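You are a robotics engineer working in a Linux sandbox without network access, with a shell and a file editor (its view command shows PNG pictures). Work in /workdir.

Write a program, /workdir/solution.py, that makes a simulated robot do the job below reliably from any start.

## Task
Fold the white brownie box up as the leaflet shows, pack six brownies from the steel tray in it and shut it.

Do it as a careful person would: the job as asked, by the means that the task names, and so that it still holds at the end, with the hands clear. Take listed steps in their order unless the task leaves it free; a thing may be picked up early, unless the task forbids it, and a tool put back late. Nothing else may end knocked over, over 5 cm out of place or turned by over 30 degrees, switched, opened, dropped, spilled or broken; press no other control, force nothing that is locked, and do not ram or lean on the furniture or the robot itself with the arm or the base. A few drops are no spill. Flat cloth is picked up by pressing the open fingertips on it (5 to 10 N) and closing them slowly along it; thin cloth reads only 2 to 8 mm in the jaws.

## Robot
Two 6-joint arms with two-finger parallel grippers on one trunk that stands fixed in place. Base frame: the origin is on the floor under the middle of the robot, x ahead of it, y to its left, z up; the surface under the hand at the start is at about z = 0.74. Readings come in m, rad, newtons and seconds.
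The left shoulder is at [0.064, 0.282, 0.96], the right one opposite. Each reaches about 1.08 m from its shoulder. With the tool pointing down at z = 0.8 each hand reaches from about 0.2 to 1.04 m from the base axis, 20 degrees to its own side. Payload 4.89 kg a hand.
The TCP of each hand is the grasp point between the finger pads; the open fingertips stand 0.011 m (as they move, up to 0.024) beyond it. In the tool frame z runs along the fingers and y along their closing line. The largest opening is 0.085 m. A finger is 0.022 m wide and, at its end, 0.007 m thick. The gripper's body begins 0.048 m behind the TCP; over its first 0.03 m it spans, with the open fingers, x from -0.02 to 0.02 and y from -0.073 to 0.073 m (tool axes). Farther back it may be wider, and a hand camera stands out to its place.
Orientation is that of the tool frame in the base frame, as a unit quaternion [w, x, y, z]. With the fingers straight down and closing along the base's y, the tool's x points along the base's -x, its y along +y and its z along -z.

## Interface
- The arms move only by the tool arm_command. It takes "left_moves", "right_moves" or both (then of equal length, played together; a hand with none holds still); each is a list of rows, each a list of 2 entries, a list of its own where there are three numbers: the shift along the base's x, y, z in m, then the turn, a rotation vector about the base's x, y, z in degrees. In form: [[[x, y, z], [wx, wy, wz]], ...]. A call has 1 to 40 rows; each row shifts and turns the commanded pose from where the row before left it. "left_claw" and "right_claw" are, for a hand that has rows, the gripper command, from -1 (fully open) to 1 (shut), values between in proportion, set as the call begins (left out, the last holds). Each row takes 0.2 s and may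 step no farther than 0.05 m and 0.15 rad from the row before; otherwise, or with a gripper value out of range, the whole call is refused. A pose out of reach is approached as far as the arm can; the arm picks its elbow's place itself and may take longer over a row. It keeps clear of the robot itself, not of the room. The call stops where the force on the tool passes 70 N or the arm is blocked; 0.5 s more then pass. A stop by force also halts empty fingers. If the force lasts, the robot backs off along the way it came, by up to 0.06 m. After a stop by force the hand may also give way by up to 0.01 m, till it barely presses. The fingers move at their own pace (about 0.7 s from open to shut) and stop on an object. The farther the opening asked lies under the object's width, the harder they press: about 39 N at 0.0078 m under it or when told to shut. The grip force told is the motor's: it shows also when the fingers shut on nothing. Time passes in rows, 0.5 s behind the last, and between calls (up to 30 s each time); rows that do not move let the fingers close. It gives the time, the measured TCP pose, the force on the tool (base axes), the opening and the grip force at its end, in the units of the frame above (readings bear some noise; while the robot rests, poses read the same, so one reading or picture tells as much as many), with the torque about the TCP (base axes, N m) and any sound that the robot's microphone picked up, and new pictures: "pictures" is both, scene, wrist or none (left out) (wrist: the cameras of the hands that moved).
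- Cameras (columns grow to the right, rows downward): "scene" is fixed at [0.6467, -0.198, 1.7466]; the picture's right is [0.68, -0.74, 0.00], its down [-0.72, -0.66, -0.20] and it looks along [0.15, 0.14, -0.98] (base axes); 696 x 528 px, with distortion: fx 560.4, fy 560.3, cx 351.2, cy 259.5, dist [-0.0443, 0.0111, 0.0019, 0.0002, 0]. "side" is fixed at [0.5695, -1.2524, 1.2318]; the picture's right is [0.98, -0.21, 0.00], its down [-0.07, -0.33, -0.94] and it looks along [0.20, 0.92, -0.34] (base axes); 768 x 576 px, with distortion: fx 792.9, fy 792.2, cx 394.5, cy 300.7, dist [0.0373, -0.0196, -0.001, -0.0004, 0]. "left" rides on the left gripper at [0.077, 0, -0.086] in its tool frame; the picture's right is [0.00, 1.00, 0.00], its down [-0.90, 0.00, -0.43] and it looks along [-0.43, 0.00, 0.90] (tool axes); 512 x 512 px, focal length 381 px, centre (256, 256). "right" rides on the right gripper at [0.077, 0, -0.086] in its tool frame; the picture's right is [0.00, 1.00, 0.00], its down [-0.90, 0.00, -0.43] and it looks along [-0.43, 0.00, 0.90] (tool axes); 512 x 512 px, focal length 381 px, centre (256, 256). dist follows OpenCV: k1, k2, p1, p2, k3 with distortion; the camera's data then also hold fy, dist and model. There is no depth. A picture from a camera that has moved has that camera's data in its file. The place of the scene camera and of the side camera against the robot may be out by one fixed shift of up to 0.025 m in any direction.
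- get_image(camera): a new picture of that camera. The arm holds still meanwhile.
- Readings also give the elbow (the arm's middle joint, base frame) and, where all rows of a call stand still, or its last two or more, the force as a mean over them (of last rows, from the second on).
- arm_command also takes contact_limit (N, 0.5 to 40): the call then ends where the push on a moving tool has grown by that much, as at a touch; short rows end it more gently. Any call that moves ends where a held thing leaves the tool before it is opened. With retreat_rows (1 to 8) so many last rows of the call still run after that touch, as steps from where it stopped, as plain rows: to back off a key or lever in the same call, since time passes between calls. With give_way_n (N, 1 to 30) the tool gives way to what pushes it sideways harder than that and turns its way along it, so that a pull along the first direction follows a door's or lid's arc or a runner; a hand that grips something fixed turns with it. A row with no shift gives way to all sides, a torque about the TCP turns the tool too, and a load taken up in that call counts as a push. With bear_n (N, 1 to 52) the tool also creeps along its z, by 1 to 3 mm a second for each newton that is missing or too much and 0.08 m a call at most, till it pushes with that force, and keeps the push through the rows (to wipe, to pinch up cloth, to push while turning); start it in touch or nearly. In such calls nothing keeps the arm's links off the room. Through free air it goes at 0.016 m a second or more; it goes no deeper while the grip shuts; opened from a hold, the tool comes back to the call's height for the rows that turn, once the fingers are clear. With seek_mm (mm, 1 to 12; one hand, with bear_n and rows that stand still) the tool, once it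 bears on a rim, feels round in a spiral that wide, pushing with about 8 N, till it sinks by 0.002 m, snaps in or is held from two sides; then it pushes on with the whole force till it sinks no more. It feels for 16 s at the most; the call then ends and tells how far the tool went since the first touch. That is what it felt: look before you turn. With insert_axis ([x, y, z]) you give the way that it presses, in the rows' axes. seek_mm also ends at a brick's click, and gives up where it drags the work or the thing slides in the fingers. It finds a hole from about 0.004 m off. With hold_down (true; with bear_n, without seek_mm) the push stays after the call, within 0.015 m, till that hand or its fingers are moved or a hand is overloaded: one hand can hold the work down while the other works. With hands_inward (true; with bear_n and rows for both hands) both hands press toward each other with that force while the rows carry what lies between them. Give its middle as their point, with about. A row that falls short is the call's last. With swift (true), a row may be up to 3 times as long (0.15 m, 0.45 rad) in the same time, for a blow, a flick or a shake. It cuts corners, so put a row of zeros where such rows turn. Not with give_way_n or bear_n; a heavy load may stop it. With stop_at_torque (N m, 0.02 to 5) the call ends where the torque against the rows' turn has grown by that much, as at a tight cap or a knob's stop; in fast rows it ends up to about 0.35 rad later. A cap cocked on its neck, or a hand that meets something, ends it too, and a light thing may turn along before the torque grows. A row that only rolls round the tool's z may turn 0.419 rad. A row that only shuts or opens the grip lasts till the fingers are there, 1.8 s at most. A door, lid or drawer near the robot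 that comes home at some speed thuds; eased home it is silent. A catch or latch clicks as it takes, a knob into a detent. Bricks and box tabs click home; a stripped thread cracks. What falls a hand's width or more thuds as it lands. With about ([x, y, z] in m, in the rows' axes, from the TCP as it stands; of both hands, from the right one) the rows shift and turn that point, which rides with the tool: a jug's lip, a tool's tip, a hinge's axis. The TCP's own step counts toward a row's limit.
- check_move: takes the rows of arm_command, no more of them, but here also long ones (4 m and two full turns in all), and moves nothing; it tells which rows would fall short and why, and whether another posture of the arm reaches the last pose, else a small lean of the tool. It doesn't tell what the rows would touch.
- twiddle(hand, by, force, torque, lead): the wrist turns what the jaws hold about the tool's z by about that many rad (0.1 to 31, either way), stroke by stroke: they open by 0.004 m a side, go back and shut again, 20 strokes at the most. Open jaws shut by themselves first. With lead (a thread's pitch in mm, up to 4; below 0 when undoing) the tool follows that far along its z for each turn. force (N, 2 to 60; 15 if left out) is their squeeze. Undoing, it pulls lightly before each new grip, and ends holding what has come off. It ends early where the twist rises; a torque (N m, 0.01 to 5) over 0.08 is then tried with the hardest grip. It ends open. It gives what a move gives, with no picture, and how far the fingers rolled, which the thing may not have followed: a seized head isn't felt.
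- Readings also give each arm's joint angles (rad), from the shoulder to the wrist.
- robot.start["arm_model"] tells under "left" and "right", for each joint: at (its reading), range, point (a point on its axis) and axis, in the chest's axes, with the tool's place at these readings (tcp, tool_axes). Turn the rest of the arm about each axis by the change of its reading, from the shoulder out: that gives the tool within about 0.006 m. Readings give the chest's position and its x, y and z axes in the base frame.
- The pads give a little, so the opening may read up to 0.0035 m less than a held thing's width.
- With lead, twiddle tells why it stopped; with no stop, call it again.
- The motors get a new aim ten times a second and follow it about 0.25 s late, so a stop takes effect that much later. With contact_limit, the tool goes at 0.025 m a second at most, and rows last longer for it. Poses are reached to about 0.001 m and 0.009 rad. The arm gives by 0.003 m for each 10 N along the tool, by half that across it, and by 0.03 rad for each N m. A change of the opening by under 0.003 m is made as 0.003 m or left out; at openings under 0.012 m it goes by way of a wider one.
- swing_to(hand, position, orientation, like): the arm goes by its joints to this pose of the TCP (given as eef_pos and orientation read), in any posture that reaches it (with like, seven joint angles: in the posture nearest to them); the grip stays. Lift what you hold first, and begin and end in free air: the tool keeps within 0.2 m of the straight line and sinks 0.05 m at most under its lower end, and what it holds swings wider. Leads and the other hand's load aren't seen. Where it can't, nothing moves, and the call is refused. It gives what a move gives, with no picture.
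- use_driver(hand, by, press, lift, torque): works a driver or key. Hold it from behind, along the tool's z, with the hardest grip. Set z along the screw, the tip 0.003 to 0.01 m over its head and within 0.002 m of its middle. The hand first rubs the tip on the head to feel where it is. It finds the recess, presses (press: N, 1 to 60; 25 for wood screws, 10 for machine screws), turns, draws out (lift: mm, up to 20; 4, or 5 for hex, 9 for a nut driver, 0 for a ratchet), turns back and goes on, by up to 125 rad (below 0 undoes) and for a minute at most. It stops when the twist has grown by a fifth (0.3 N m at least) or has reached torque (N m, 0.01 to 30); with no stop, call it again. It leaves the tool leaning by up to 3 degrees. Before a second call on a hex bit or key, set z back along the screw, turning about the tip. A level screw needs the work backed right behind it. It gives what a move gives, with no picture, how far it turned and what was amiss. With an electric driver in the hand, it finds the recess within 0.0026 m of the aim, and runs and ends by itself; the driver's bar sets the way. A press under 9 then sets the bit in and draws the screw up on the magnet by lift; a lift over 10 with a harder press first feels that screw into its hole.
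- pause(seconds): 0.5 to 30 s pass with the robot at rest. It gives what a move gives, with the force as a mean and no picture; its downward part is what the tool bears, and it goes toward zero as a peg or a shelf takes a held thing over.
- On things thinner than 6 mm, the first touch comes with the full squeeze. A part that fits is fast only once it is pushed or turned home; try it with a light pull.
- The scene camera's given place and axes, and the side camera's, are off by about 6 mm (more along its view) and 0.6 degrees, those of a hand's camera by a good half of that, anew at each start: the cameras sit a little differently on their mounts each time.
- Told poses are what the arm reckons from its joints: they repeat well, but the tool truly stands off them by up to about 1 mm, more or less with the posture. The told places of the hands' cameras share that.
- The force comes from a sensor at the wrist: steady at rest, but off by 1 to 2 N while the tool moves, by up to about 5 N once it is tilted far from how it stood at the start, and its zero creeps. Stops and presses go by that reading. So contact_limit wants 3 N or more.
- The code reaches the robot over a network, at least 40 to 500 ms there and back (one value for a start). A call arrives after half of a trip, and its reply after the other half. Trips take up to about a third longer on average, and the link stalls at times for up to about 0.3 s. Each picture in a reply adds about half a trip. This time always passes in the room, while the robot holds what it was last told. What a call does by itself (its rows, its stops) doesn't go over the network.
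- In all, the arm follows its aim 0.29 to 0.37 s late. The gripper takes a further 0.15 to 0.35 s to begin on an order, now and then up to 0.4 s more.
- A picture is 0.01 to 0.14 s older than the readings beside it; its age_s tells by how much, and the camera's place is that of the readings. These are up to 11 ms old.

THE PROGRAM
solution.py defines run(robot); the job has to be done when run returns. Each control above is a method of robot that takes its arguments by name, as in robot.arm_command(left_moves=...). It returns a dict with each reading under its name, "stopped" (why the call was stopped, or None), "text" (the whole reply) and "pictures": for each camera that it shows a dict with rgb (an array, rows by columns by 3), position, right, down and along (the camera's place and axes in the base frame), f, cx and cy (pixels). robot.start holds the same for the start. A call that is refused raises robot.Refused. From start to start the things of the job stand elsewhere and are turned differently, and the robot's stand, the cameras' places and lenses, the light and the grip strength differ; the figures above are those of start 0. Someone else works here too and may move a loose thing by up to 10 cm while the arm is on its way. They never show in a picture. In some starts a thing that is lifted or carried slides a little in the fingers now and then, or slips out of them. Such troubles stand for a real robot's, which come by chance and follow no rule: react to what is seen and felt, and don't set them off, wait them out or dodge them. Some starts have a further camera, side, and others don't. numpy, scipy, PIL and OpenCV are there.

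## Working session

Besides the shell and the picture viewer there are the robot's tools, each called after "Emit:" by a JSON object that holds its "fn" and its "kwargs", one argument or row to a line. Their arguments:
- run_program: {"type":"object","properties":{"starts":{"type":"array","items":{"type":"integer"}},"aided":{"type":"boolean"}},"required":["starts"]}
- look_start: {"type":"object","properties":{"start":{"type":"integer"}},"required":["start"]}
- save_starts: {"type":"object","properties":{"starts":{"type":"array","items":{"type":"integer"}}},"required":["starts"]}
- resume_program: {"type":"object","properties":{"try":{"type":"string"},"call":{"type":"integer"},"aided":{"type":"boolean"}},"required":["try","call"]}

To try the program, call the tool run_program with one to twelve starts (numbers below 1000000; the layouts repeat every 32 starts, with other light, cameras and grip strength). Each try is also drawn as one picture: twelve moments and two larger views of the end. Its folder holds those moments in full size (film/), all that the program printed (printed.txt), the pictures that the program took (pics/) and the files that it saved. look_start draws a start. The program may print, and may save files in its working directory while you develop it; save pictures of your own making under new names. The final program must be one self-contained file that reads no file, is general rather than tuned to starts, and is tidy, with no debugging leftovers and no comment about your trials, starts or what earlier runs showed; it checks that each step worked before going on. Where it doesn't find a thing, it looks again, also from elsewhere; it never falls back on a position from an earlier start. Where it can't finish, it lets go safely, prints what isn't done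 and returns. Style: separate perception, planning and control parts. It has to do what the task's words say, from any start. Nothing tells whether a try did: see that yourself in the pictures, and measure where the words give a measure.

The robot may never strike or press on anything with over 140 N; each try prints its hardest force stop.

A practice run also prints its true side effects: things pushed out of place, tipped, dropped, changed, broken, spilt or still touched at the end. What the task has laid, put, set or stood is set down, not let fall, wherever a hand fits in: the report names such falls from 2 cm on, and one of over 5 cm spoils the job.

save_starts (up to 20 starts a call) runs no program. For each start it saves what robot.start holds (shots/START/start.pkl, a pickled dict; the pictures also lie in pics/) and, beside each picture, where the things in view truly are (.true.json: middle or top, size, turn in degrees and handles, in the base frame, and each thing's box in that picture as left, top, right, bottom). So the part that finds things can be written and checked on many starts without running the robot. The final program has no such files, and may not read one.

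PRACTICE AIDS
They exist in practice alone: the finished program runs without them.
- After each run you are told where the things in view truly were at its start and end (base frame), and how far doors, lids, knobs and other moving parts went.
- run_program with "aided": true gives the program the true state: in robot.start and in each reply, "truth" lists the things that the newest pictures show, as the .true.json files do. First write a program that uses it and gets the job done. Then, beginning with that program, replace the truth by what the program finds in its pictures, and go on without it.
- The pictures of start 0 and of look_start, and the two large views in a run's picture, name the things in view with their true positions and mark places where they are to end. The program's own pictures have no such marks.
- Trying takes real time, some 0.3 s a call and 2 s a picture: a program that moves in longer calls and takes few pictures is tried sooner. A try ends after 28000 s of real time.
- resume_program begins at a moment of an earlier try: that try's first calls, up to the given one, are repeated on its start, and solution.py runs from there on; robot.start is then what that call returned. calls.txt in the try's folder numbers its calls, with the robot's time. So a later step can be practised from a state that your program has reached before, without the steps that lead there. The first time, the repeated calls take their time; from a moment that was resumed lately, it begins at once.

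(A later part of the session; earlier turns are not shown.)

View /workdir/view/a.png

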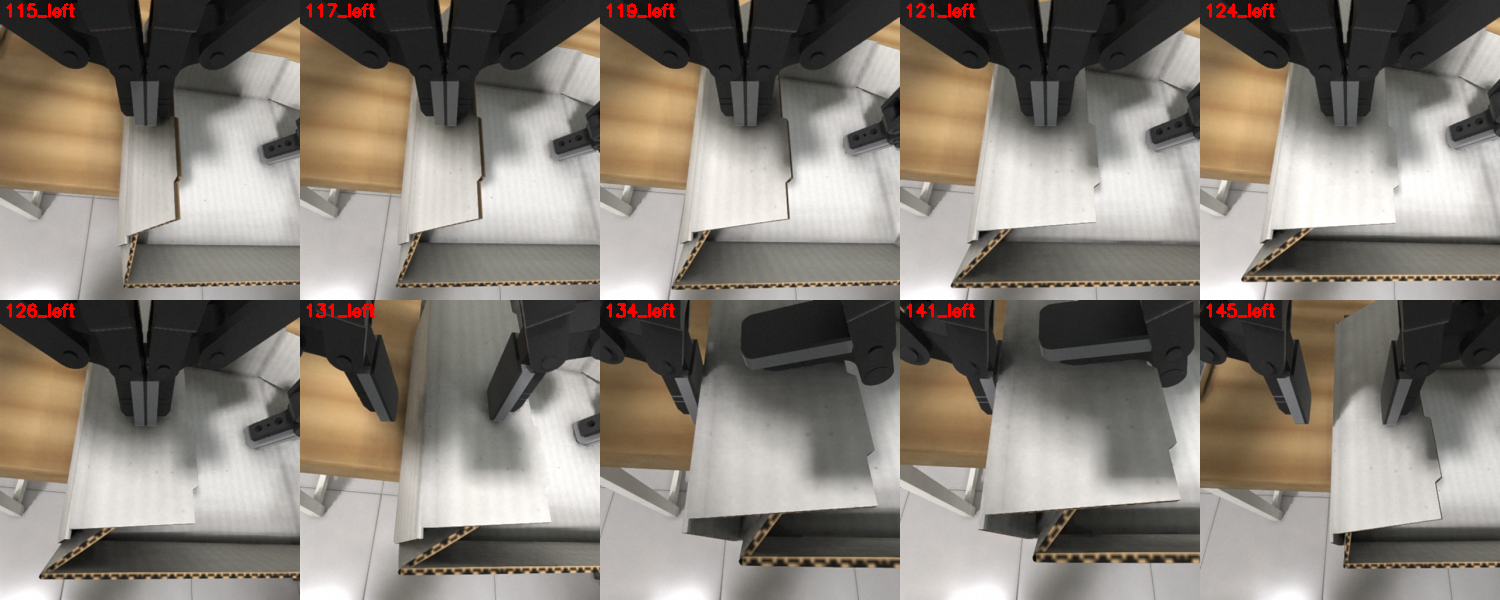

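```bash
cd /workdir && ls && ls src tools && wc -l src/* && cat src/a_model.py
```

```text
pics
runs
shots
solution.py
src
start0
tools
view
src:
a_model.py
b_see.py
c_plan.py
d_control.py
e_job.py
lib0.py
x.py
z_dev.py

tools:
all.py
build.py
cam.py
crop.py
ed.py
mont.py
p.sh
show.py
t_brownie.py
t_find.py
table.py
  221 src/a_model.py
  262 src/b_see.py
  131 src/c_plan.py
  106 src/d_control.py
  243 src/e_job.py
   56 src/lib0.py
   11 src/x.py
   87 src/z_dev.py
 1117 total
"""Fold a brownie box from its flat blank, pack six brownies in it and shut it.

The file has five parts: the models of box and robot, perception, planning, control, and the job.
Lengths are in metres and angles in degrees.

Box frame: the origin is on the table under the middle of the box's floor, v points to the front
wall, z up, and u = v x z to the far side wall (the near one faces the robot).
"""
import re
from collections import namedtuple
from itertools import product

import cv2
import numpy as np
from scipy.optimize import least_squares
from scipy.spatial.transform import Rotation

# ======================================================================================
# Models
# ======================================================================================

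U, V, Z = np.eye(3)
HANDS = ("left", "right")


class Failure(Exception):
    """A step of the job could not be done."""


def vec(*values):
    return np.array(values, float)


def unit(vector):
    return vector / np.linalg.norm(vector, axis=-1, keepdims=True)


def sin(angle):
    return np.sin(np.radians(angle))


def cos(angle):
    return np.cos(np.radians(angle))


def tan(angle):
    return np.tan(np.radians(angle))


def wrap(angle, period=360.0):
    return (angle + period / 2) % period - period / 2


def turn(axis, angle):
    return cv2.Rodrigues(np.radians(angle) * np.asarray(axis, float))[0]


class Pose:
    """A rigid placement; pose @ other maps another pose, or points, out of its frame."""

    def __init__(self, p=(0, 0, 0), R=np.eye(3)):
        self.p, self.R = np.array(p, float), np.array(R, float)

    @classmethod
    def flat(cls, x, y, z, yaw):
        return cls((x, y, z), turn(Z, yaw))

    @classmethod
    def about(cls, point, axis, angle):
        R = turn(axis, angle)
        return cls(point - R @ point, R)

    def __matmul__(self, other):
        if isinstance(other, Pose):
            return Pose(self.R @ other.p + self.p, self.R @ other.R)
        return np.asarray(other) @ self.R.T + self.p

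    def inverse(self):
        return Pose(-self.R.T @ self.p, self.R.T)

    def shifted(self, by):
        return Pose(self.p + by, self.R)

    @property
    def yaw(self):
        return np.degrees(np.arctan2(self.R[1, 0], self.R[0, 0]))


TABLE_HEIGHT = 0.74      # nominal; the hands feel for the true one
CARD = 0.0028            # thickness of the board
SIDE_U = 0.0865          # crease of a side wall
SIDE_HEIGHT = 0.0522
EAR_V = 0.0883           # crease of an ear
WALL_V = 0.0917          # creases of the front wall and the back wall
WALL_HEIGHT = 0.053
WALL_TOP = 0.0068        # strip between the front wall and the inner wall
INNER_HEIGHT = 0.0502
LID_LENGTH = 0.173
WING_U = 0.082           # crease of a lid wing
FLAP_HEIGHT = 0.0427
BROWNIE = vec(0.036, 0.036, 0.019)
BROWNIE_COUNT = 6
TRAY = vec(0.22, 0.13)
TRAY_FLOOR = 0.004
SIGN = {"near": -1, "far": 1}

# An outline runs round the panel in the flat blank; "cut" tells which of its edges are free.
Panel = namedtuple("Panel", "parent pivot axis outline cut")


def make_panels():
    def panel(parent, pivot, outward, outline, creases=(0,)):
        cut = [k not in creases for k in range(len(outline))]
        return Panel(parent, vec(*pivot, CARD / 2), np.cross(outward, Z), np.array(outline), cut)

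    def strip(half, v0, v1, end_half=None):
        end_half = end_half or half
        return [(-half, v0), (half, v0), (end_half, v1), (-end_half, v1)]

    top = WALL_V + WALL_HEIGHT
    inner, end, tip = top + WALL_TOP, top + WALL_TOP + INNER_HEIGHT, top + LID_LENGTH
    tab = [(0.0805, end), (0.065, end), (0.062, end + 0.003), (0.033, end + 0.003), (0.030, end)]
    panels = {
        "floor": panel(None, (0, 0), V, strip(SIDE_U, -WALL_V, WALL_V), range(4)),
        "front wall": panel("floor", (0, WALL_V), V, strip(0.0875, WALL_V, top), (0, 2)),
        "wall top": panel("front wall", (0, top), V, strip(0.083, top, inner), (0, 2)),
        "inner wall": panel("wall top", (0, inner), V, [(-0.083, inner), (0.083, inner)]
                            + tab + [(-u, v) for u, v in tab[::-1]]),
        "back wall": panel("floor", (0, -WALL_V), -V, strip(SIDE_U, -WALL_V, -top), (0, 2)),
        "lid": panel("back wall", (0, -top), -V, strip(WING_U, -top, -tip), range(4)),
        "flap": panel("lid", (0, -tip), -V, strip(0.077, -tip, -tip - FLAP_HEIGHT, 0.0655)),
    }
    rim = SIDE_U + SIDE_HEIGHT
    side = [(SIDE_U, -EAR_V), (SIDE_U, EAR_V), (rim, EAR_V), (rim, -EAR_V)]
    ear = [(0.0888, EAR_V), (0.137, EAR_V), (0.137, 0.127), (0.127, 0.147), (0.0888, 0.147)]
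    wing = [(WING_U, -0.3085), (WING_U, -0.150), (0.090, -0.1515), (0.099, -0.157),
            (0.106, -0.164), (0.117, -0.180), (0.1265, -0.199), (0.1265, -0.292)]
    for name, s in SIGN.items():
        panels[f"{name} side"] = panel("floor", (s * SIDE_U, 0), s * U, side * vec(s, 1), (0, 1, 3))
        panels[f"{name} wing"] = panel("lid", (s * WING_U, 0), s * U, wing * vec(s, 1))
        for place, e in (("front", 1), ("back", -1)):
            panels[f"{name} {place} ear"] = panel(f"{name} side", (0, e * EAR_V), e * V,
                                                  ear * vec(s, e))
    return panels


PANELS = make_panels()


def panel_poses(folds):
    """For each panel, the pose that takes it from the flat blank to the folded box."""
    poses = {None: Pose()}
    for name, panel in PANELS.items():
        poses[name] = poses[panel.parent] @ Pose.about(panel.pivot, panel.axis, folds.get(name, 0))
    return poses


def carried_by(name):
    """The panel and all that hang on it."""
    names = [name]
    for other, panel in PANELS.items():
        if panel.parent in names:
            names.append(other)
    return names


MAX_OPENING = 0.085
FINGER_HALF_WIDTH = 0.011
FINGER_END = 0.007       # thickness of a finger at its end
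FINGER_BACK = 0.013      # and from 6 mm behind its end on
CAMERA = Pose((0.077, 0, -0.086), [[0, -0.903, -0.43], [1, 0, 0], [0, -0.43, 0.903]])
WRIST_HULLS = [list(product((-0.06, 0.05), (-0.06, 0.06), (-0.07, -0.35))),
               list(product((0.04, 0.105), (-0.03, 0.03), (-0.075, -0.14)))]


def tip_length(opening):
    """How far the fingertips stand beyond the TCP; the fingers swing on links."""
    return np.sqrt(0.057 ** 2 - (opening / 2 - 0.006) ** 2) - 0.0328


def finger_points(opening):
    """Points along the edges of both fingers, in the tool frame."""
    heights = np.arange(0, 0.0481, 0.001)
    backs = np.interp(heights, [0.005, 0.007, 0.038, 0.048],
                      [FINGER_END, FINGER_BACK, FINGER_BACK, 0.031])
    return np.array([(x, s * (opening / 2 + y), tip_length(opening) - h)
                     for h, back in zip(heights, backs) for y in (0, back)
                     for x in (-FINGER_HALF_WIDTH, FINGER_HALF_WIDTH) for s in (-1, 1)])


def finger_hulls(opening):
    """Corner points of bodies that enclose the fingers, in the tool frame."""
    tip, inner = tip_length(opening), opening / 2 - 0.004
    parts = (((tip + 0.005, inner, inner + 0.021), (tip - 0.04, inner, inner + 0.021)),
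             ((tip - 0.036, inner, inner + 0.04), (-0.075, 0, 0.075)))
    return [[(x, s * y, z) for z, *ys in part for y in ys for x in (-0.02, 0.018)]
            for part in parts for s in (-1, 1)]


class Arm:
    """The link lengths of one arm, to tell what it reaches."""

    def __init__(self, start, hand):
        model = start["arm_model"][hand]
        points, across = np.array(model["point"]), np.array(model["axis"][1])
        in_plane = points - np.outer(points @ across, across)
        self.shoulder = points[0] + start["chest position"]
        self.length = sum(np.linalg.norm(in_plane[b] - in_plane[a]) for a, b in ((1, 3), (3, 4)))
        self.offset = (points[5] - points[0]) @ across
        self.link = abs((points[6] - points[5]) @ model["axis"][5])
        self.tool = abs((model["tcp"] - points[5]) @ model["axis"][6])

    def spare(self, pose):
        """How much farther the arm could stretch when its TCP is at this pose."""
        wrist = pose.p - self.tool * pose.R[:, 2] - self.shoulder
        pan = np.arctan2(wrist[1], wrist[0]) - np.arcsin(self.offset / np.hypot(*wrist[:2]))
        across = vec(-np.sin(pan), np.cos(pan), 0)
        joint = wrist - self.offset * across - self.link * unit(np.cross(pose.R[:, 2], across))
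        return self.length - np.linalg.norm(joint)
```

```bash
cd /workdir && cat src/b_see.py
```

```text
# ======================================================================================
# Perception
# ======================================================================================

class View:
    """A picture of a hand camera. The mount (a shift and a turn) corrects its told place."""

    def __init__(self, picture, hand, mount, bodies):
        self.hand, self.rgb, self.f = hand, np.asarray(picture["rgb"]), picture["f"]
        self.centre = vec(picture["cx"], picture["cy"]) - 0.5
        self.told = Pose(picture["position"],
                         np.column_stack([picture[k] for k in ("right", "down", "along")]))
        self.set_mount(mount)
        smooth = cv2.GaussianBlur(self.rgb.astype(np.float32), (0, 0), 0.6)
        self.log = np.log(smooth + 12)
        # Card, wood and the brown cut edges differ most in blue.
        self.blue = np.ascontiguousarray(self.log[..., 2])
        self.clear = np.ones(self.rgb.shape[:2], np.float32)
        for corners in bodies:
            self.hide(corners)

    def set_mount(self, mount):
        self.pose = self.told @ Pose(mount[:3], turn(mount[3:], 1))

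    def hide(self, corners):
        """Leaves out the part of the picture that a body with these corners covers."""
        if ((corners - self.pose.p) @ self.pose.R[:, 2]).max() > 0.01:
            cv2.fillConvexPoly(self.clear, cv2.convexHull(self.project(corners).astype(np.int32)), 0)

    def project(self, points):
        local = (points - self.pose.p) @ self.pose.R
        return self.f * local[..., :2] / np.maximum(local[..., 2:], 0.01) + self.centre

    def on_level(self, pixels, z):
        """Where the rays through these pixels meet the level z."""
        flat = (np.asarray(pixels, float) - self.centre) / self.f
        rays = np.concatenate([flat, np.ones_like(flat[..., :1])], -1) @ self.pose.R.T
        return self.pose.p + rays * (z - self.pose.p[2]) / rays[..., 2:]

    def sample(self, image, pixels):
        """The image's values at these pixels; nan outside the picture or on the fingers."""
        if not pixels.size:
            return np.zeros(pixels.shape[:-1])
        grid = pixels.reshape(-1, pixels.shape[-2], 2).astype(np.float32)
        values = cv2.remap(image, grid, None, cv2.INTER_LINEAR)
        values[cv2.remap(self.clear, grid, None, cv2.INTER_LINEAR) < 0.99] = np.nan
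        return values.reshape(pixels.shape[:-1])


def inside_outline(points, outline):
    a, b = outline, np.roll(outline, -1, 0)
    x, y = points[:, :1], points[:, 1:2]
    spans = (a[:, 1] > y) != (b[:, 1] > y)
    crossing = a[:, 0] + (y - a[:, 1]) * (b[:, 0] - a[:, 0]) / (b[:, 1] - a[:, 1] + 1e-12)
    return (spans & (x < crossing)).sum(1) % 2 == 1


def rim_of(panel, spacing=0.005):
    """Points round a flat panel, the outward direction at each, and whether the edge is cut."""
    points, outward, cut = [], [], []
    for a, b, is_cut in zip(panel.outline, np.roll(panel.outline, -1, 0), panel.cut):
        count = int(np.linalg.norm(b - a) / spacing)
        normal = np.cross(unit(vec(*(b - a), 0)), Z)
        if inside_outline(((a + b) / 2 + 0.0005 * normal[:2])[None], panel.outline)[0]:
            normal = -normal
        points += [vec(*(a + (b - a) * (k + 0.5) / count), CARD / 2) for k in range(count)]
        outward += [normal] * count
        cut += [is_cut] * count
    return np.array(points), np.array(outward), np.array(cut)


RIMS = {name: rim_of(panel) for name, panel in PANELS.items()}


def first_card(eye, targets, poses):
    """How far from the eye the line to each target first meets a panel (inf where it doesn't)."""
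    nearest = np.full(len(targets), np.inf)
    rays = unit(targets - eye)
    for name, panel in PANELS.items():
        origin, along = poses[name].inverse() @ eye, rays @ poses[name].R
        distance = (CARD / 2 - origin[2]) / (along[:, 2] + 1e-12)
        hit = inside_outline(origin + along * distance[:, None], panel.outline) & (distance > 0)
        nearest[hit] = np.minimum(nearest, distance)[hit]
    return nearest


def visible_edges(folds, eye, names=PANELS):
    """Where white card gives way to a cut edge or to the room: points, and directions across."""
    poses = panel_poses(folds)
    parts = []
    for name in names:
        (points, outward, cut), pose = RIMS[name], poses[name]
        points, outward, normal = pose @ points, outward @ pose.R.T, pose.R[:, 2]
        rays = unit(points - eye)
        away = np.outer(np.sign(rays @ normal), normal)
        dark = cut & ((rays * outward).sum(1) < -0.3)
        across = unit(np.cross(rays, np.cross(outward, normal)))
        across *= np.sign((across * (outward + away * dark[:, None])).sum(1, keepdims=True))
        parts.append((points - away * CARD / 2, across, dark))
        parts.append(((points + away * CARD / 2)[dark], -across[dark], dark[dark]))
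    points, across, dark = (np.concatenate(column) for column in zip(*parts))
    in_sight = first_card(eye, points, poses) > np.linalg.norm(points - eye, axis=1) - 0.004
    card_before, card_beyond = (np.isfinite(first_card(eye, points + by * across, poses))
                                for by in (-0.002, 0.004))
    keep = in_sight & card_before & (dark | ~card_beyond)
    return points[keep], across[keep]


def edge_contrast(view, points, across, reach=1.5):
    """How much darker the picture gets across each edge point, from -1 to 1 (nan: unseen)."""
    pixels = view.project(points)
    normals = unit(view.project(points + 0.001 * across) - pixels)
    drop = (view.sample(view.blue, pixels - reach * normals)
            - view.sample(view.blue, pixels + reach * normals))
    return np.clip(drop / 0.25, -1, 1)


def box_match(view, box, folds, names):
    """The share of the box's expected edges that the picture shows."""
    points, across = visible_edges(folds, box.inverse() @ view.pose.p, names)
    contrast = edge_contrast(view, box @ points, across @ box.R.T, 2.0)
    seen = contrast[np.isfinite(contrast)]
    return np.sum(seen > 0.4) / max(len(seen), 50)


def search_box(view, box, folds, names, span, yaw_span, step):
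    """The placement within the spans round a guess that fits the picture best."""
    points, across = visible_edges(folds, box.inverse() @ view.pose.p, names)
    pick = np.linspace(0, len(points) - 1, 110).astype(int)
    pairs = np.stack([points[pick] - step * across[pick], points[pick] + step * across[pick]])
    blur = 0.4 * step * view.f / np.linalg.norm(view.pose.p - box.p)
    image = cv2.GaussianBlur(view.blue, (0, 0), blur)
    ticks = np.arange(-span, span + 1e-6, step)
    shifts = np.array([(x, y, 0) for x in ticks for y in ticks if np.hypot(x, y) <= span + 1e-6])
    best = (-np.inf, box)
    for yaw in np.linspace(-yaw_span, yaw_span, 2 * int(yaw_span / (330 * step)) + 3):
        turned = Pose.flat(*box.p, box.yaw + yaw)
        inner, outer = (view.sample(image, view.project(side + shifts[:, None]))
                        for side in turned @ pairs)
        score = np.nansum(np.clip(inner - outer, -0.3, 0.3), 1)
        if score.max() > best[0]:
            best = (score.max(), turned.shifted(shifts[score.argmax()]))
    return best[1]


def locate_edges(view, image, points, across, reach, least=0.04):
    """Matches edge points with the steepest fall in the image nearby: points, pixels, normals."""
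    pixels = view.project(points)
    normals = unit(view.project(points + 0.001 * across) - pixels)
    offsets = np.arange(-reach - 1, reach + 1.01, 0.25)
    profile = view.sample(image, pixels[:, None] + offsets[:, None] * normals[:, None])
    whole = np.isfinite(profile).all(1)
    fall = np.nan_to_num(profile[:, :-4] - profile[:, 4:])
    offsets = offsets[2:-2]
    peak = (fall * (1 - 0.3 * (offsets / reach) ** 2)).argmax(1)
    height = fall[np.arange(len(peak)), peak]
    weight = np.maximum(fall - height[:, None] / 2, 0) * (abs(offsets - offsets[peak, None]) < 1.6)
    found = (weight @ offsets) / (weight.sum(1) + 1e-9)
    keep = whole & (height > least) & (abs(found) < reach)
    return points[keep], (pixels + found[:, None] * normals)[keep], normals[keep]


def fit_box(views, box, folds, names=PANELS, mounts=None, reaches=(6, 3, 2)):
    """Refines the box's place on its edges. Given mounts (by hand) are refined too, in place."""
    hands = sorted({view.hand for view in views}) if mounts else []
    usual = np.tile([0.003] * 3 + [0.3] * 3, len(hands))
    state = np.concatenate([box.p[:2], [box.yaw]] + [mounts[hand] for hand in hands])
    table = box.p[2]

    def apply(values):
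        for k, hand in enumerate(hands):
            mounts[hand] = values[3 + 6 * k:9 + 6 * k].copy()
        for view in views if hands else ():
            view.set_mount(mounts[view.hand])
        return Pose.flat(values[0], values[1], table, values[2])

    def misfit(values, matches):
        placed = apply(values)
        errors = [((view.project(placed @ points) - pixels) * normals).sum(1)
                  for view, points, pixels, normals in matches]
        return np.concatenate(errors + [0.6 * values[3:] / usual])

    for reach in reaches:
        matches = []
        for view in views:
            points, across = visible_edges(folds, box.inverse() @ view.pose.p, names)
            image = np.exp(view.blue - np.percentile(view.blue[::4, ::4], 90))
            points, pixels, normals = locate_edges(view, image, box @ points, across @ box.R.T, reach)
            matches.append((view, box.inverse() @ points, pixels, normals))
        if sum(len(match[1]) for match in matches) < 20:
            break
        state = least_squares(misfit, state, args=(matches,), loss="cauchy", f_scale=reach / 3,
                              x_scale=np.r_[0.003, 0.003, 1, usual], max_nfev=15).x
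        box = apply(state)
    return box


def measure_fold(views, box, folds, name, low, high, names):
    """The angle of one crease that fits the pictures best, and the share of edges that agree."""
    def agreement(angle):
        values = []
        for view in views:
            points, across = visible_edges({**folds, name: angle}, box.inverse() @ view.pose.p, names)
            values.append(edge_contrast(view, box @ points, across @ box.R.T))
        values = np.concatenate(values)
        return np.nansum(values) / (np.isfinite(values).sum() + 6)

    coarse = max(np.arange(low, high + 0.1, 2.5), key=agreement)
    score, angle = max((agreement(a), a) for a in coarse + np.arange(-1.6, 1.7, 0.8))
    return angle, score


def find_table_edge(view, box):
    """The x of the table's near edge, where the wood's colour ends; None if it isn't seen."""
    xs = np.arange(0.45, view.pose.p[0], 0.001)
    ys = box.p[1] + np.arange(-0.35, 0.2, 0.004)
    grid = np.stack(np.broadcast_arrays(xs[:, None], ys, box.p[2]), -1)
    warmth = view.sample(view.log[..., 0] - view.log[..., 2], view.project(grid))
    for shift in (-0.008, 0.008):
        local = box.inverse() @ (grid.reshape(-1, 3) + shift * U)
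        for panel in PANELS.values():
            warmth[inside_outline(local, panel.outline).reshape(warmth.shape)] = np.nan
    rise = warmth[4:] - warmth[:-4]
    score = np.nansum(np.minimum(rise, 0.6), 1) / np.maximum(np.isfinite(rise).sum(1), 25)
    return xs[score.argmax() + 2] if score.max() > 0.12 else None


def cocoa_map(view, grid):
    """For each point of a grid, how much the picture has a brownie's hue there, from 0 to 1."""
    # In this mix of the colours steel, card and wood look alike, lit or in shadow.
    hue = view.log @ np.float32([2, -2.75, 0.75])
    hue = view.sample(hue, view.project(grid))
    return np.clip((hue - np.nanmedian(hue) - 0.08) / 0.16, 0, 1)


def square_pattern(yaw, step):
    """A brownie's top as 1 in a frame of -1, both scaled by their areas."""
    ticks = np.arange(-round(0.033 / step), round(0.033 / step) + 1) * step
    x, y = ticks[:, None], ticks
    out = np.maximum(abs(x * cos(yaw) + y * sin(yaw)), abs(y * cos(yaw) - x * sin(yaw))) - BROWNIE[0] / 2
    top, whole = (np.clip(0.5 - (out - margin) / step, 0, 1) for margin in (0, 0.006))
    return np.float32(top / top.sum() - (whole - top) / (whole - top).sum())


def find_brownies(view, level, centre, span=0.2):
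    """The places of the brownies that lie in full view on this level, round a centre."""
    step, yaws = 0.001, np.arange(-45, 45, 3)
    ticks = np.arange(-span, span, step)
    grid = np.stack(np.broadcast_arrays(centre[0] + ticks[:, None], centre[1] + ticks, level), -1)
    cocoa = cocoa_map(view, grid + BROWNIE[2] * Z)
    scores = np.array([cv2.filter2D(np.nan_to_num(cocoa), -1, square_pattern(yaw, step))
                       for yaw in yaws])
    best, found = scores.max(0), []
    while best.max() > 0.55:
        i, j = np.unravel_index(best.argmax(), best.shape)
        distance = np.linalg.norm(grid - grid[i, j], axis=-1)
        if np.isfinite(cocoa[distance < 0.024]).mean() > 0.95:
            found.append(Pose.flat(*grid[i, j], yaws[scores[:, i, j].argmax()]))
        best[distance < 0.028] = 0
    return found
```

```bash
cd /workdir && cat src/c_plan.py src/d_control.py
```

```text
# ======================================================================================
# Planning: poses and paths of the hands, in the box frame unless told otherwise
# ======================================================================================

DOWN = np.diag([-1.0, 1.0, -1.0])
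EDGE_U = -0.045          # where the table ends under the blank while it is folded
STRADDLE = 0.05          # opening of the fingers round the front wall
FORK = 0.0055           # and round a single panel, which they turn without squeezing
DRAG_SLIP = 1.14         # fingertips slide a little on card that they drag


def axes(spin=0, lean=0, toward=90):
    """Tool axes: fingers down and closing along v, spun about z, the wrist leaned to a bearing."""
    return turn((-sin(toward), cos(toward), 0), lean) @ turn(Z, spin) @ DOWN


def hand_at(tip, R, opening=0):
    """The TCP pose that has the middle between the fingertips at this point."""
    return Pose(tip - tip_length(opening) * R[:, 2], R)


def lowest(tool, opening=0):
    return (tool @ finger_points(opening))[:, 2].min()


def standing(u, v, z, R, opening=0):
    """The pose whose lowest fingertip corner is on the level z."""
    tool = hand_at(vec(u, v, z), R, opening)
    return tool.shifted((z - lowest(tool, opening)) * Z)


def drawn_back(tool, by):
    return tool.shifted(-by * tool.R[:, 2])


def viewpoint(target, distance, R):
    """The pose from which the hand's camera sees the target, clear of the fingers."""
    return Pose(target - R @ (CAMERA.p + distance * vec(-sin(15), 0, cos(15))), R)


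def against(name, folds, spot, R, by=(0, 0, 0), floor=0.003, opening=0):
    """The pose in which the fingers touch a panel's outside at about this spot of it.

    "by" is the part of the fingers that does so, in the tool's axes from the tip.
    """
    panel = panel_poses(folds)[name]
    tool = hand_at(panel @ vec(*spot, 0) - R @ by, R, opening)
    points = finger_points(opening)
    points = panel.inverse() @ tool @ points[points[:, 1] * by[1] >= 0]
    depth = points[inside_outline(points, PANELS[name].outline), 2].max()
    tool = tool.shifted(-depth * panel.R[:, 2])
    return drawn_back(tool, max(0, floor - lowest(tool, opening)) / -R[2, 2])


def steps(start, end, step=10):
    return np.linspace(start, end, int(np.ceil(abs(end - start) / step)) + 1)


def tray_corners(brownies):
    """The corners of the tray under two rows of three brownies, in the base frame."""
    places = np.array([brownie.p[:2] for brownie in brownies])
    directions = np.linalg.svd(places - places.mean(0))[2]
    return places.mean(0) + (TRAY / 2 * [(1, 1), (1, -1), (-1, -1), (-1, 1)]) @ directions


def work_place(box, table_edge, tray):
    """Where the blank is folded: square to the table, clear of the tray, partly over the edge."""
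    return Pose.flat(table_edge - EDGE_U, tray[:, 1].min() - 0.24, box.p[2], 0)


def squaring_push(yaw):
    """A push on the flat blank's near edge that turns it back by this angle: path and effect."""
    # Pushed at one end, it swings about a point beyond its middle.
    u, v, centre = (-0.082, 0.174, -0.21) if yaw > 0 else (-0.1265, -0.26, 0.11)
    touch = standing(u - FINGER_HALF_WIDTH, v, 0.0012, axes())
    swings = [Pose.about(centre * V, Z, -angle) for angle in steps(0, yaw, 5)]
    return [touch.shifted(-0.008 * U)] + [swing @ touch for swing in swings], swings[-1]


def side_arc(side, start, end, lean):
    """Folds a side wall; while it is low, the fingers lean outward as a ramp under its rim."""
    s, name = SIGN[side], f"{side} side"
    return [against(name, {name: angle}, (s * (SIDE_U + np.interp(angle, [90, 140], [SIDE_HEIGHT, 0.044])), -0.045),
                    axes(0, np.interp(angle, [35, 90], [lean, 0]), 90 - 90 * s),
                    (s * FINGER_HALF_WIDTH, 0, np.interp(angle, [90, 140], [-0.018, 0])),
                    floor=0.003 if side == "far" else -1)
            for angle in steps(start, end)]


def ear_arc(name, folds):
    side, place, _ = name.split()
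    spot = (SIGN[side] * (SIDE_U + 0.028), (1 if place == "front" else -1) * (EAR_V + 0.036))
    lean = 90 - folds[f"{side} side"]
    R = turn(V, SIGN[side] * lean / 2) @ axes(0, 8 if place == "front" else 0, -90)
    return [against(name, {**folds, name: angle}, spot, R) for angle in steps(-48, 105, 14)]


def front_wall_arc(edge_u, lean):
    """From under the inner wall's overhanging corner till the front wall stands."""
    end = WALL_V + WALL_HEIGHT + WALL_TOP + INNER_HEIGHT
    return [against("inner wall", {"front wall": angle},
                    (np.interp(angle, [20, 90], [edge_u - 0.026, -0.02]), end),
                    axes(0, np.interp(angle, [20, 80], [42, lean])), (0, -FINGER_BACK, -0.018), -1)
            for angle in steps(-5, 90, 9)]


def rolled(wall, over):
    return {"front wall": wall, "wall top": 0.6 * over, "inner wall": 0.4 * over}


def fork(name, folds, spot, inward):
    """The pose with the fingers on both faces of a panel, their tips at this spot of it."""
    panel = panel_poses(folds)[name]
    R = np.column_stack([np.cross(-Z, inward), -Z, inward])
    return panel @ hand_at(vec(*spot, CARD / 2), R, FORK)


def top_crease_twist(wall):
    """With the inner wall between the fingers, bends it against the front wall."""
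    spot = (-0.02, WALL_V + WALL_HEIGHT + WALL_TOP + 0.022)
    return [fork("inner wall", rolled(wall + part * (12 - wall), part * 98), spot, -V)
            for part in np.linspace(0, 1, 11)]


def roll_over_arc(start, end, lean, opening):
    """The finger nearer the box's middle folds the inner wall over and down."""
    spot = (-0.02, WALL_V + WALL_HEIGHT + WALL_TOP + 0.038)
    return [against("inner wall", rolled(90, over), spot, axes(0, lean), (0, -opening / 2 - 0.003, 0),
                    opening=opening) for over in steps(start, end, 10)]


# ======================================================================================
# Control
# ======================================================================================

ROW_TIME = 0.2
FAST, STEADY, SLOW = 0.22, 0.09, 0.04      # speeds in m/s
STILL = [[0, 0, 0], [0, 0, 0]]


def row_between(a, b):
    return [(b.p - a.p).tolist(), Rotation.from_matrix(b.R @ a.R.T).as_rotvec(degrees=True).tolist()]


def subdivide(paths, speed):
    """The poses of the hands after each row, when they pass their waypoints together."""
    stations = []
    for k in range(1, max(map(len, paths.values()))):
        legs = {}
        for hand, path in paths.items():
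            start, goal = (path[min(i, len(path) - 1)] for i in (k - 1, k))
            legs[hand] = (start, *np.array(row_between(start, goal)))
        count = 1 + int(max(max(np.linalg.norm(shift) / (speed * ROW_TIME), np.linalg.norm(spin) / 8.4)
                            for _, shift, spin in legs.values()))
        stations += [{hand: Pose(start.p + part * shift, turn(spin, part) @ start.R)
                      for hand, (start, shift, spin) in legs.items()}
                     for part in np.arange(1, count + 1) / count]
    return stations


class Rig:
    """Moves the hands through poses in the base frame and takes their pictures."""

    def __init__(self, robot):
        self.robot, self.reading = robot, robot.start
        self.arms = {hand: Arm(robot.start, hand) for hand in HANDS}
        self.mounts = {hand: np.zeros(6) for hand in HANDS}
        self.aim = {hand: self.pose(hand) for hand in HANDS}

    def pose(self, hand):
        w, x, y, z = self.reading[f"{hand}_orientation"]
        return Pose(self.reading[f"{hand}_eef_pos"], Rotation.from_quat([x, y, z, w]).as_matrix())

    def force(self, hand):
        return np.array(self.reading[f"{hand}_wrist_force"])

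    def opening(self, hand):
        return self.reading[f"{hand}_grip_width"]

    def reaches(self, hand, poses):
        return all(self.arms[hand].spare(pose) > 0.012 for pose in poses)

    def view(self, hand, reply):
        bodies = [self.pose(owner) @ hull for owner in HANDS
                  for hull in finger_hulls(self.opening(owner)) + WRIST_HULLS * (owner != hand)]
        return View(reply["pictures"][hand], hand, self.mounts[hand], bodies)

    def look(self, hand):
        return self.view(hand, self.robot.get_image(camera=hand))

    def command(self, rows, openings, **options):
        """One call of the arms; gives why it stopped early, or None."""
        for hand in rows:
            options[f"{hand}_moves"] = rows[hand]
            if hand in openings:
                options[f"{hand}_claw"] = float(np.clip(1 - 2 * openings[hand] / MAX_OPENING, -1, 1))
        self.reading = self.robot.arm_command(**options)
        stopped = self.reading["stopped"]
        for hand in HANDS:
            # A hand that bears on something stands off its aim; a free one is at it.
            if stopped or np.linalg.norm(self.force(hand)) < 6 or ("bear_n" in options and hand in rows):
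                self.aim[hand] = self.pose(hand)
        return stopped

    def move(self, paths, speed=FAST, openings=(), **options):
        """Takes the hands through their lists of poses together; True if a touch ended it."""
        stations = subdivide({hand: [self.aim[hand]] + paths[hand] for hand in paths}, speed)
        while stations:
            batch, stations = stations[:40], stations[40:]
            rows = {hand: [row_between(a[hand], b[hand]) for a, b in zip([self.aim] + batch, batch)]
                    for hand in paths}
            self.aim.update(batch[-1])
            stopped = self.command(rows, openings, **options)
            if stopped and "left the tool" in stopped:
                # Card that the fingers only touched counts as held; going on is what is meant.
                done = int(re.search(r"stopped in row (\d+)", self.reading["text"]).group(1))
                stations = batch[done - 1:] + stations
            elif stopped and "contact_limit" in options:
                return True
            elif stopped:
                raise Failure(f"an arm was stopped: {stopped}")
            rest = {hand: [self.aim[hand]] + [station[hand] for station in stations[:1]] for hand in paths}
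            stations = subdivide(rest, 1.1 * speed) + stations[1:]
        return False

    def grip(self, hand, opening):
        self.command({hand: [STILL]}, {hand: opening})

    def press_down(self, hand, force):
        """Bears straight down with this force, and keeps it up till the hand is moved again."""
        for _ in range(5):
            self.command({hand: [STILL] * 5}, {}, bear_n=force, hold_down=True, insert_axis=[0, 0, -1])
            if self.force(hand)[2] > 0.85 * force:
                return
        raise Failure(f"the {hand} hand found nothing to press on")
```

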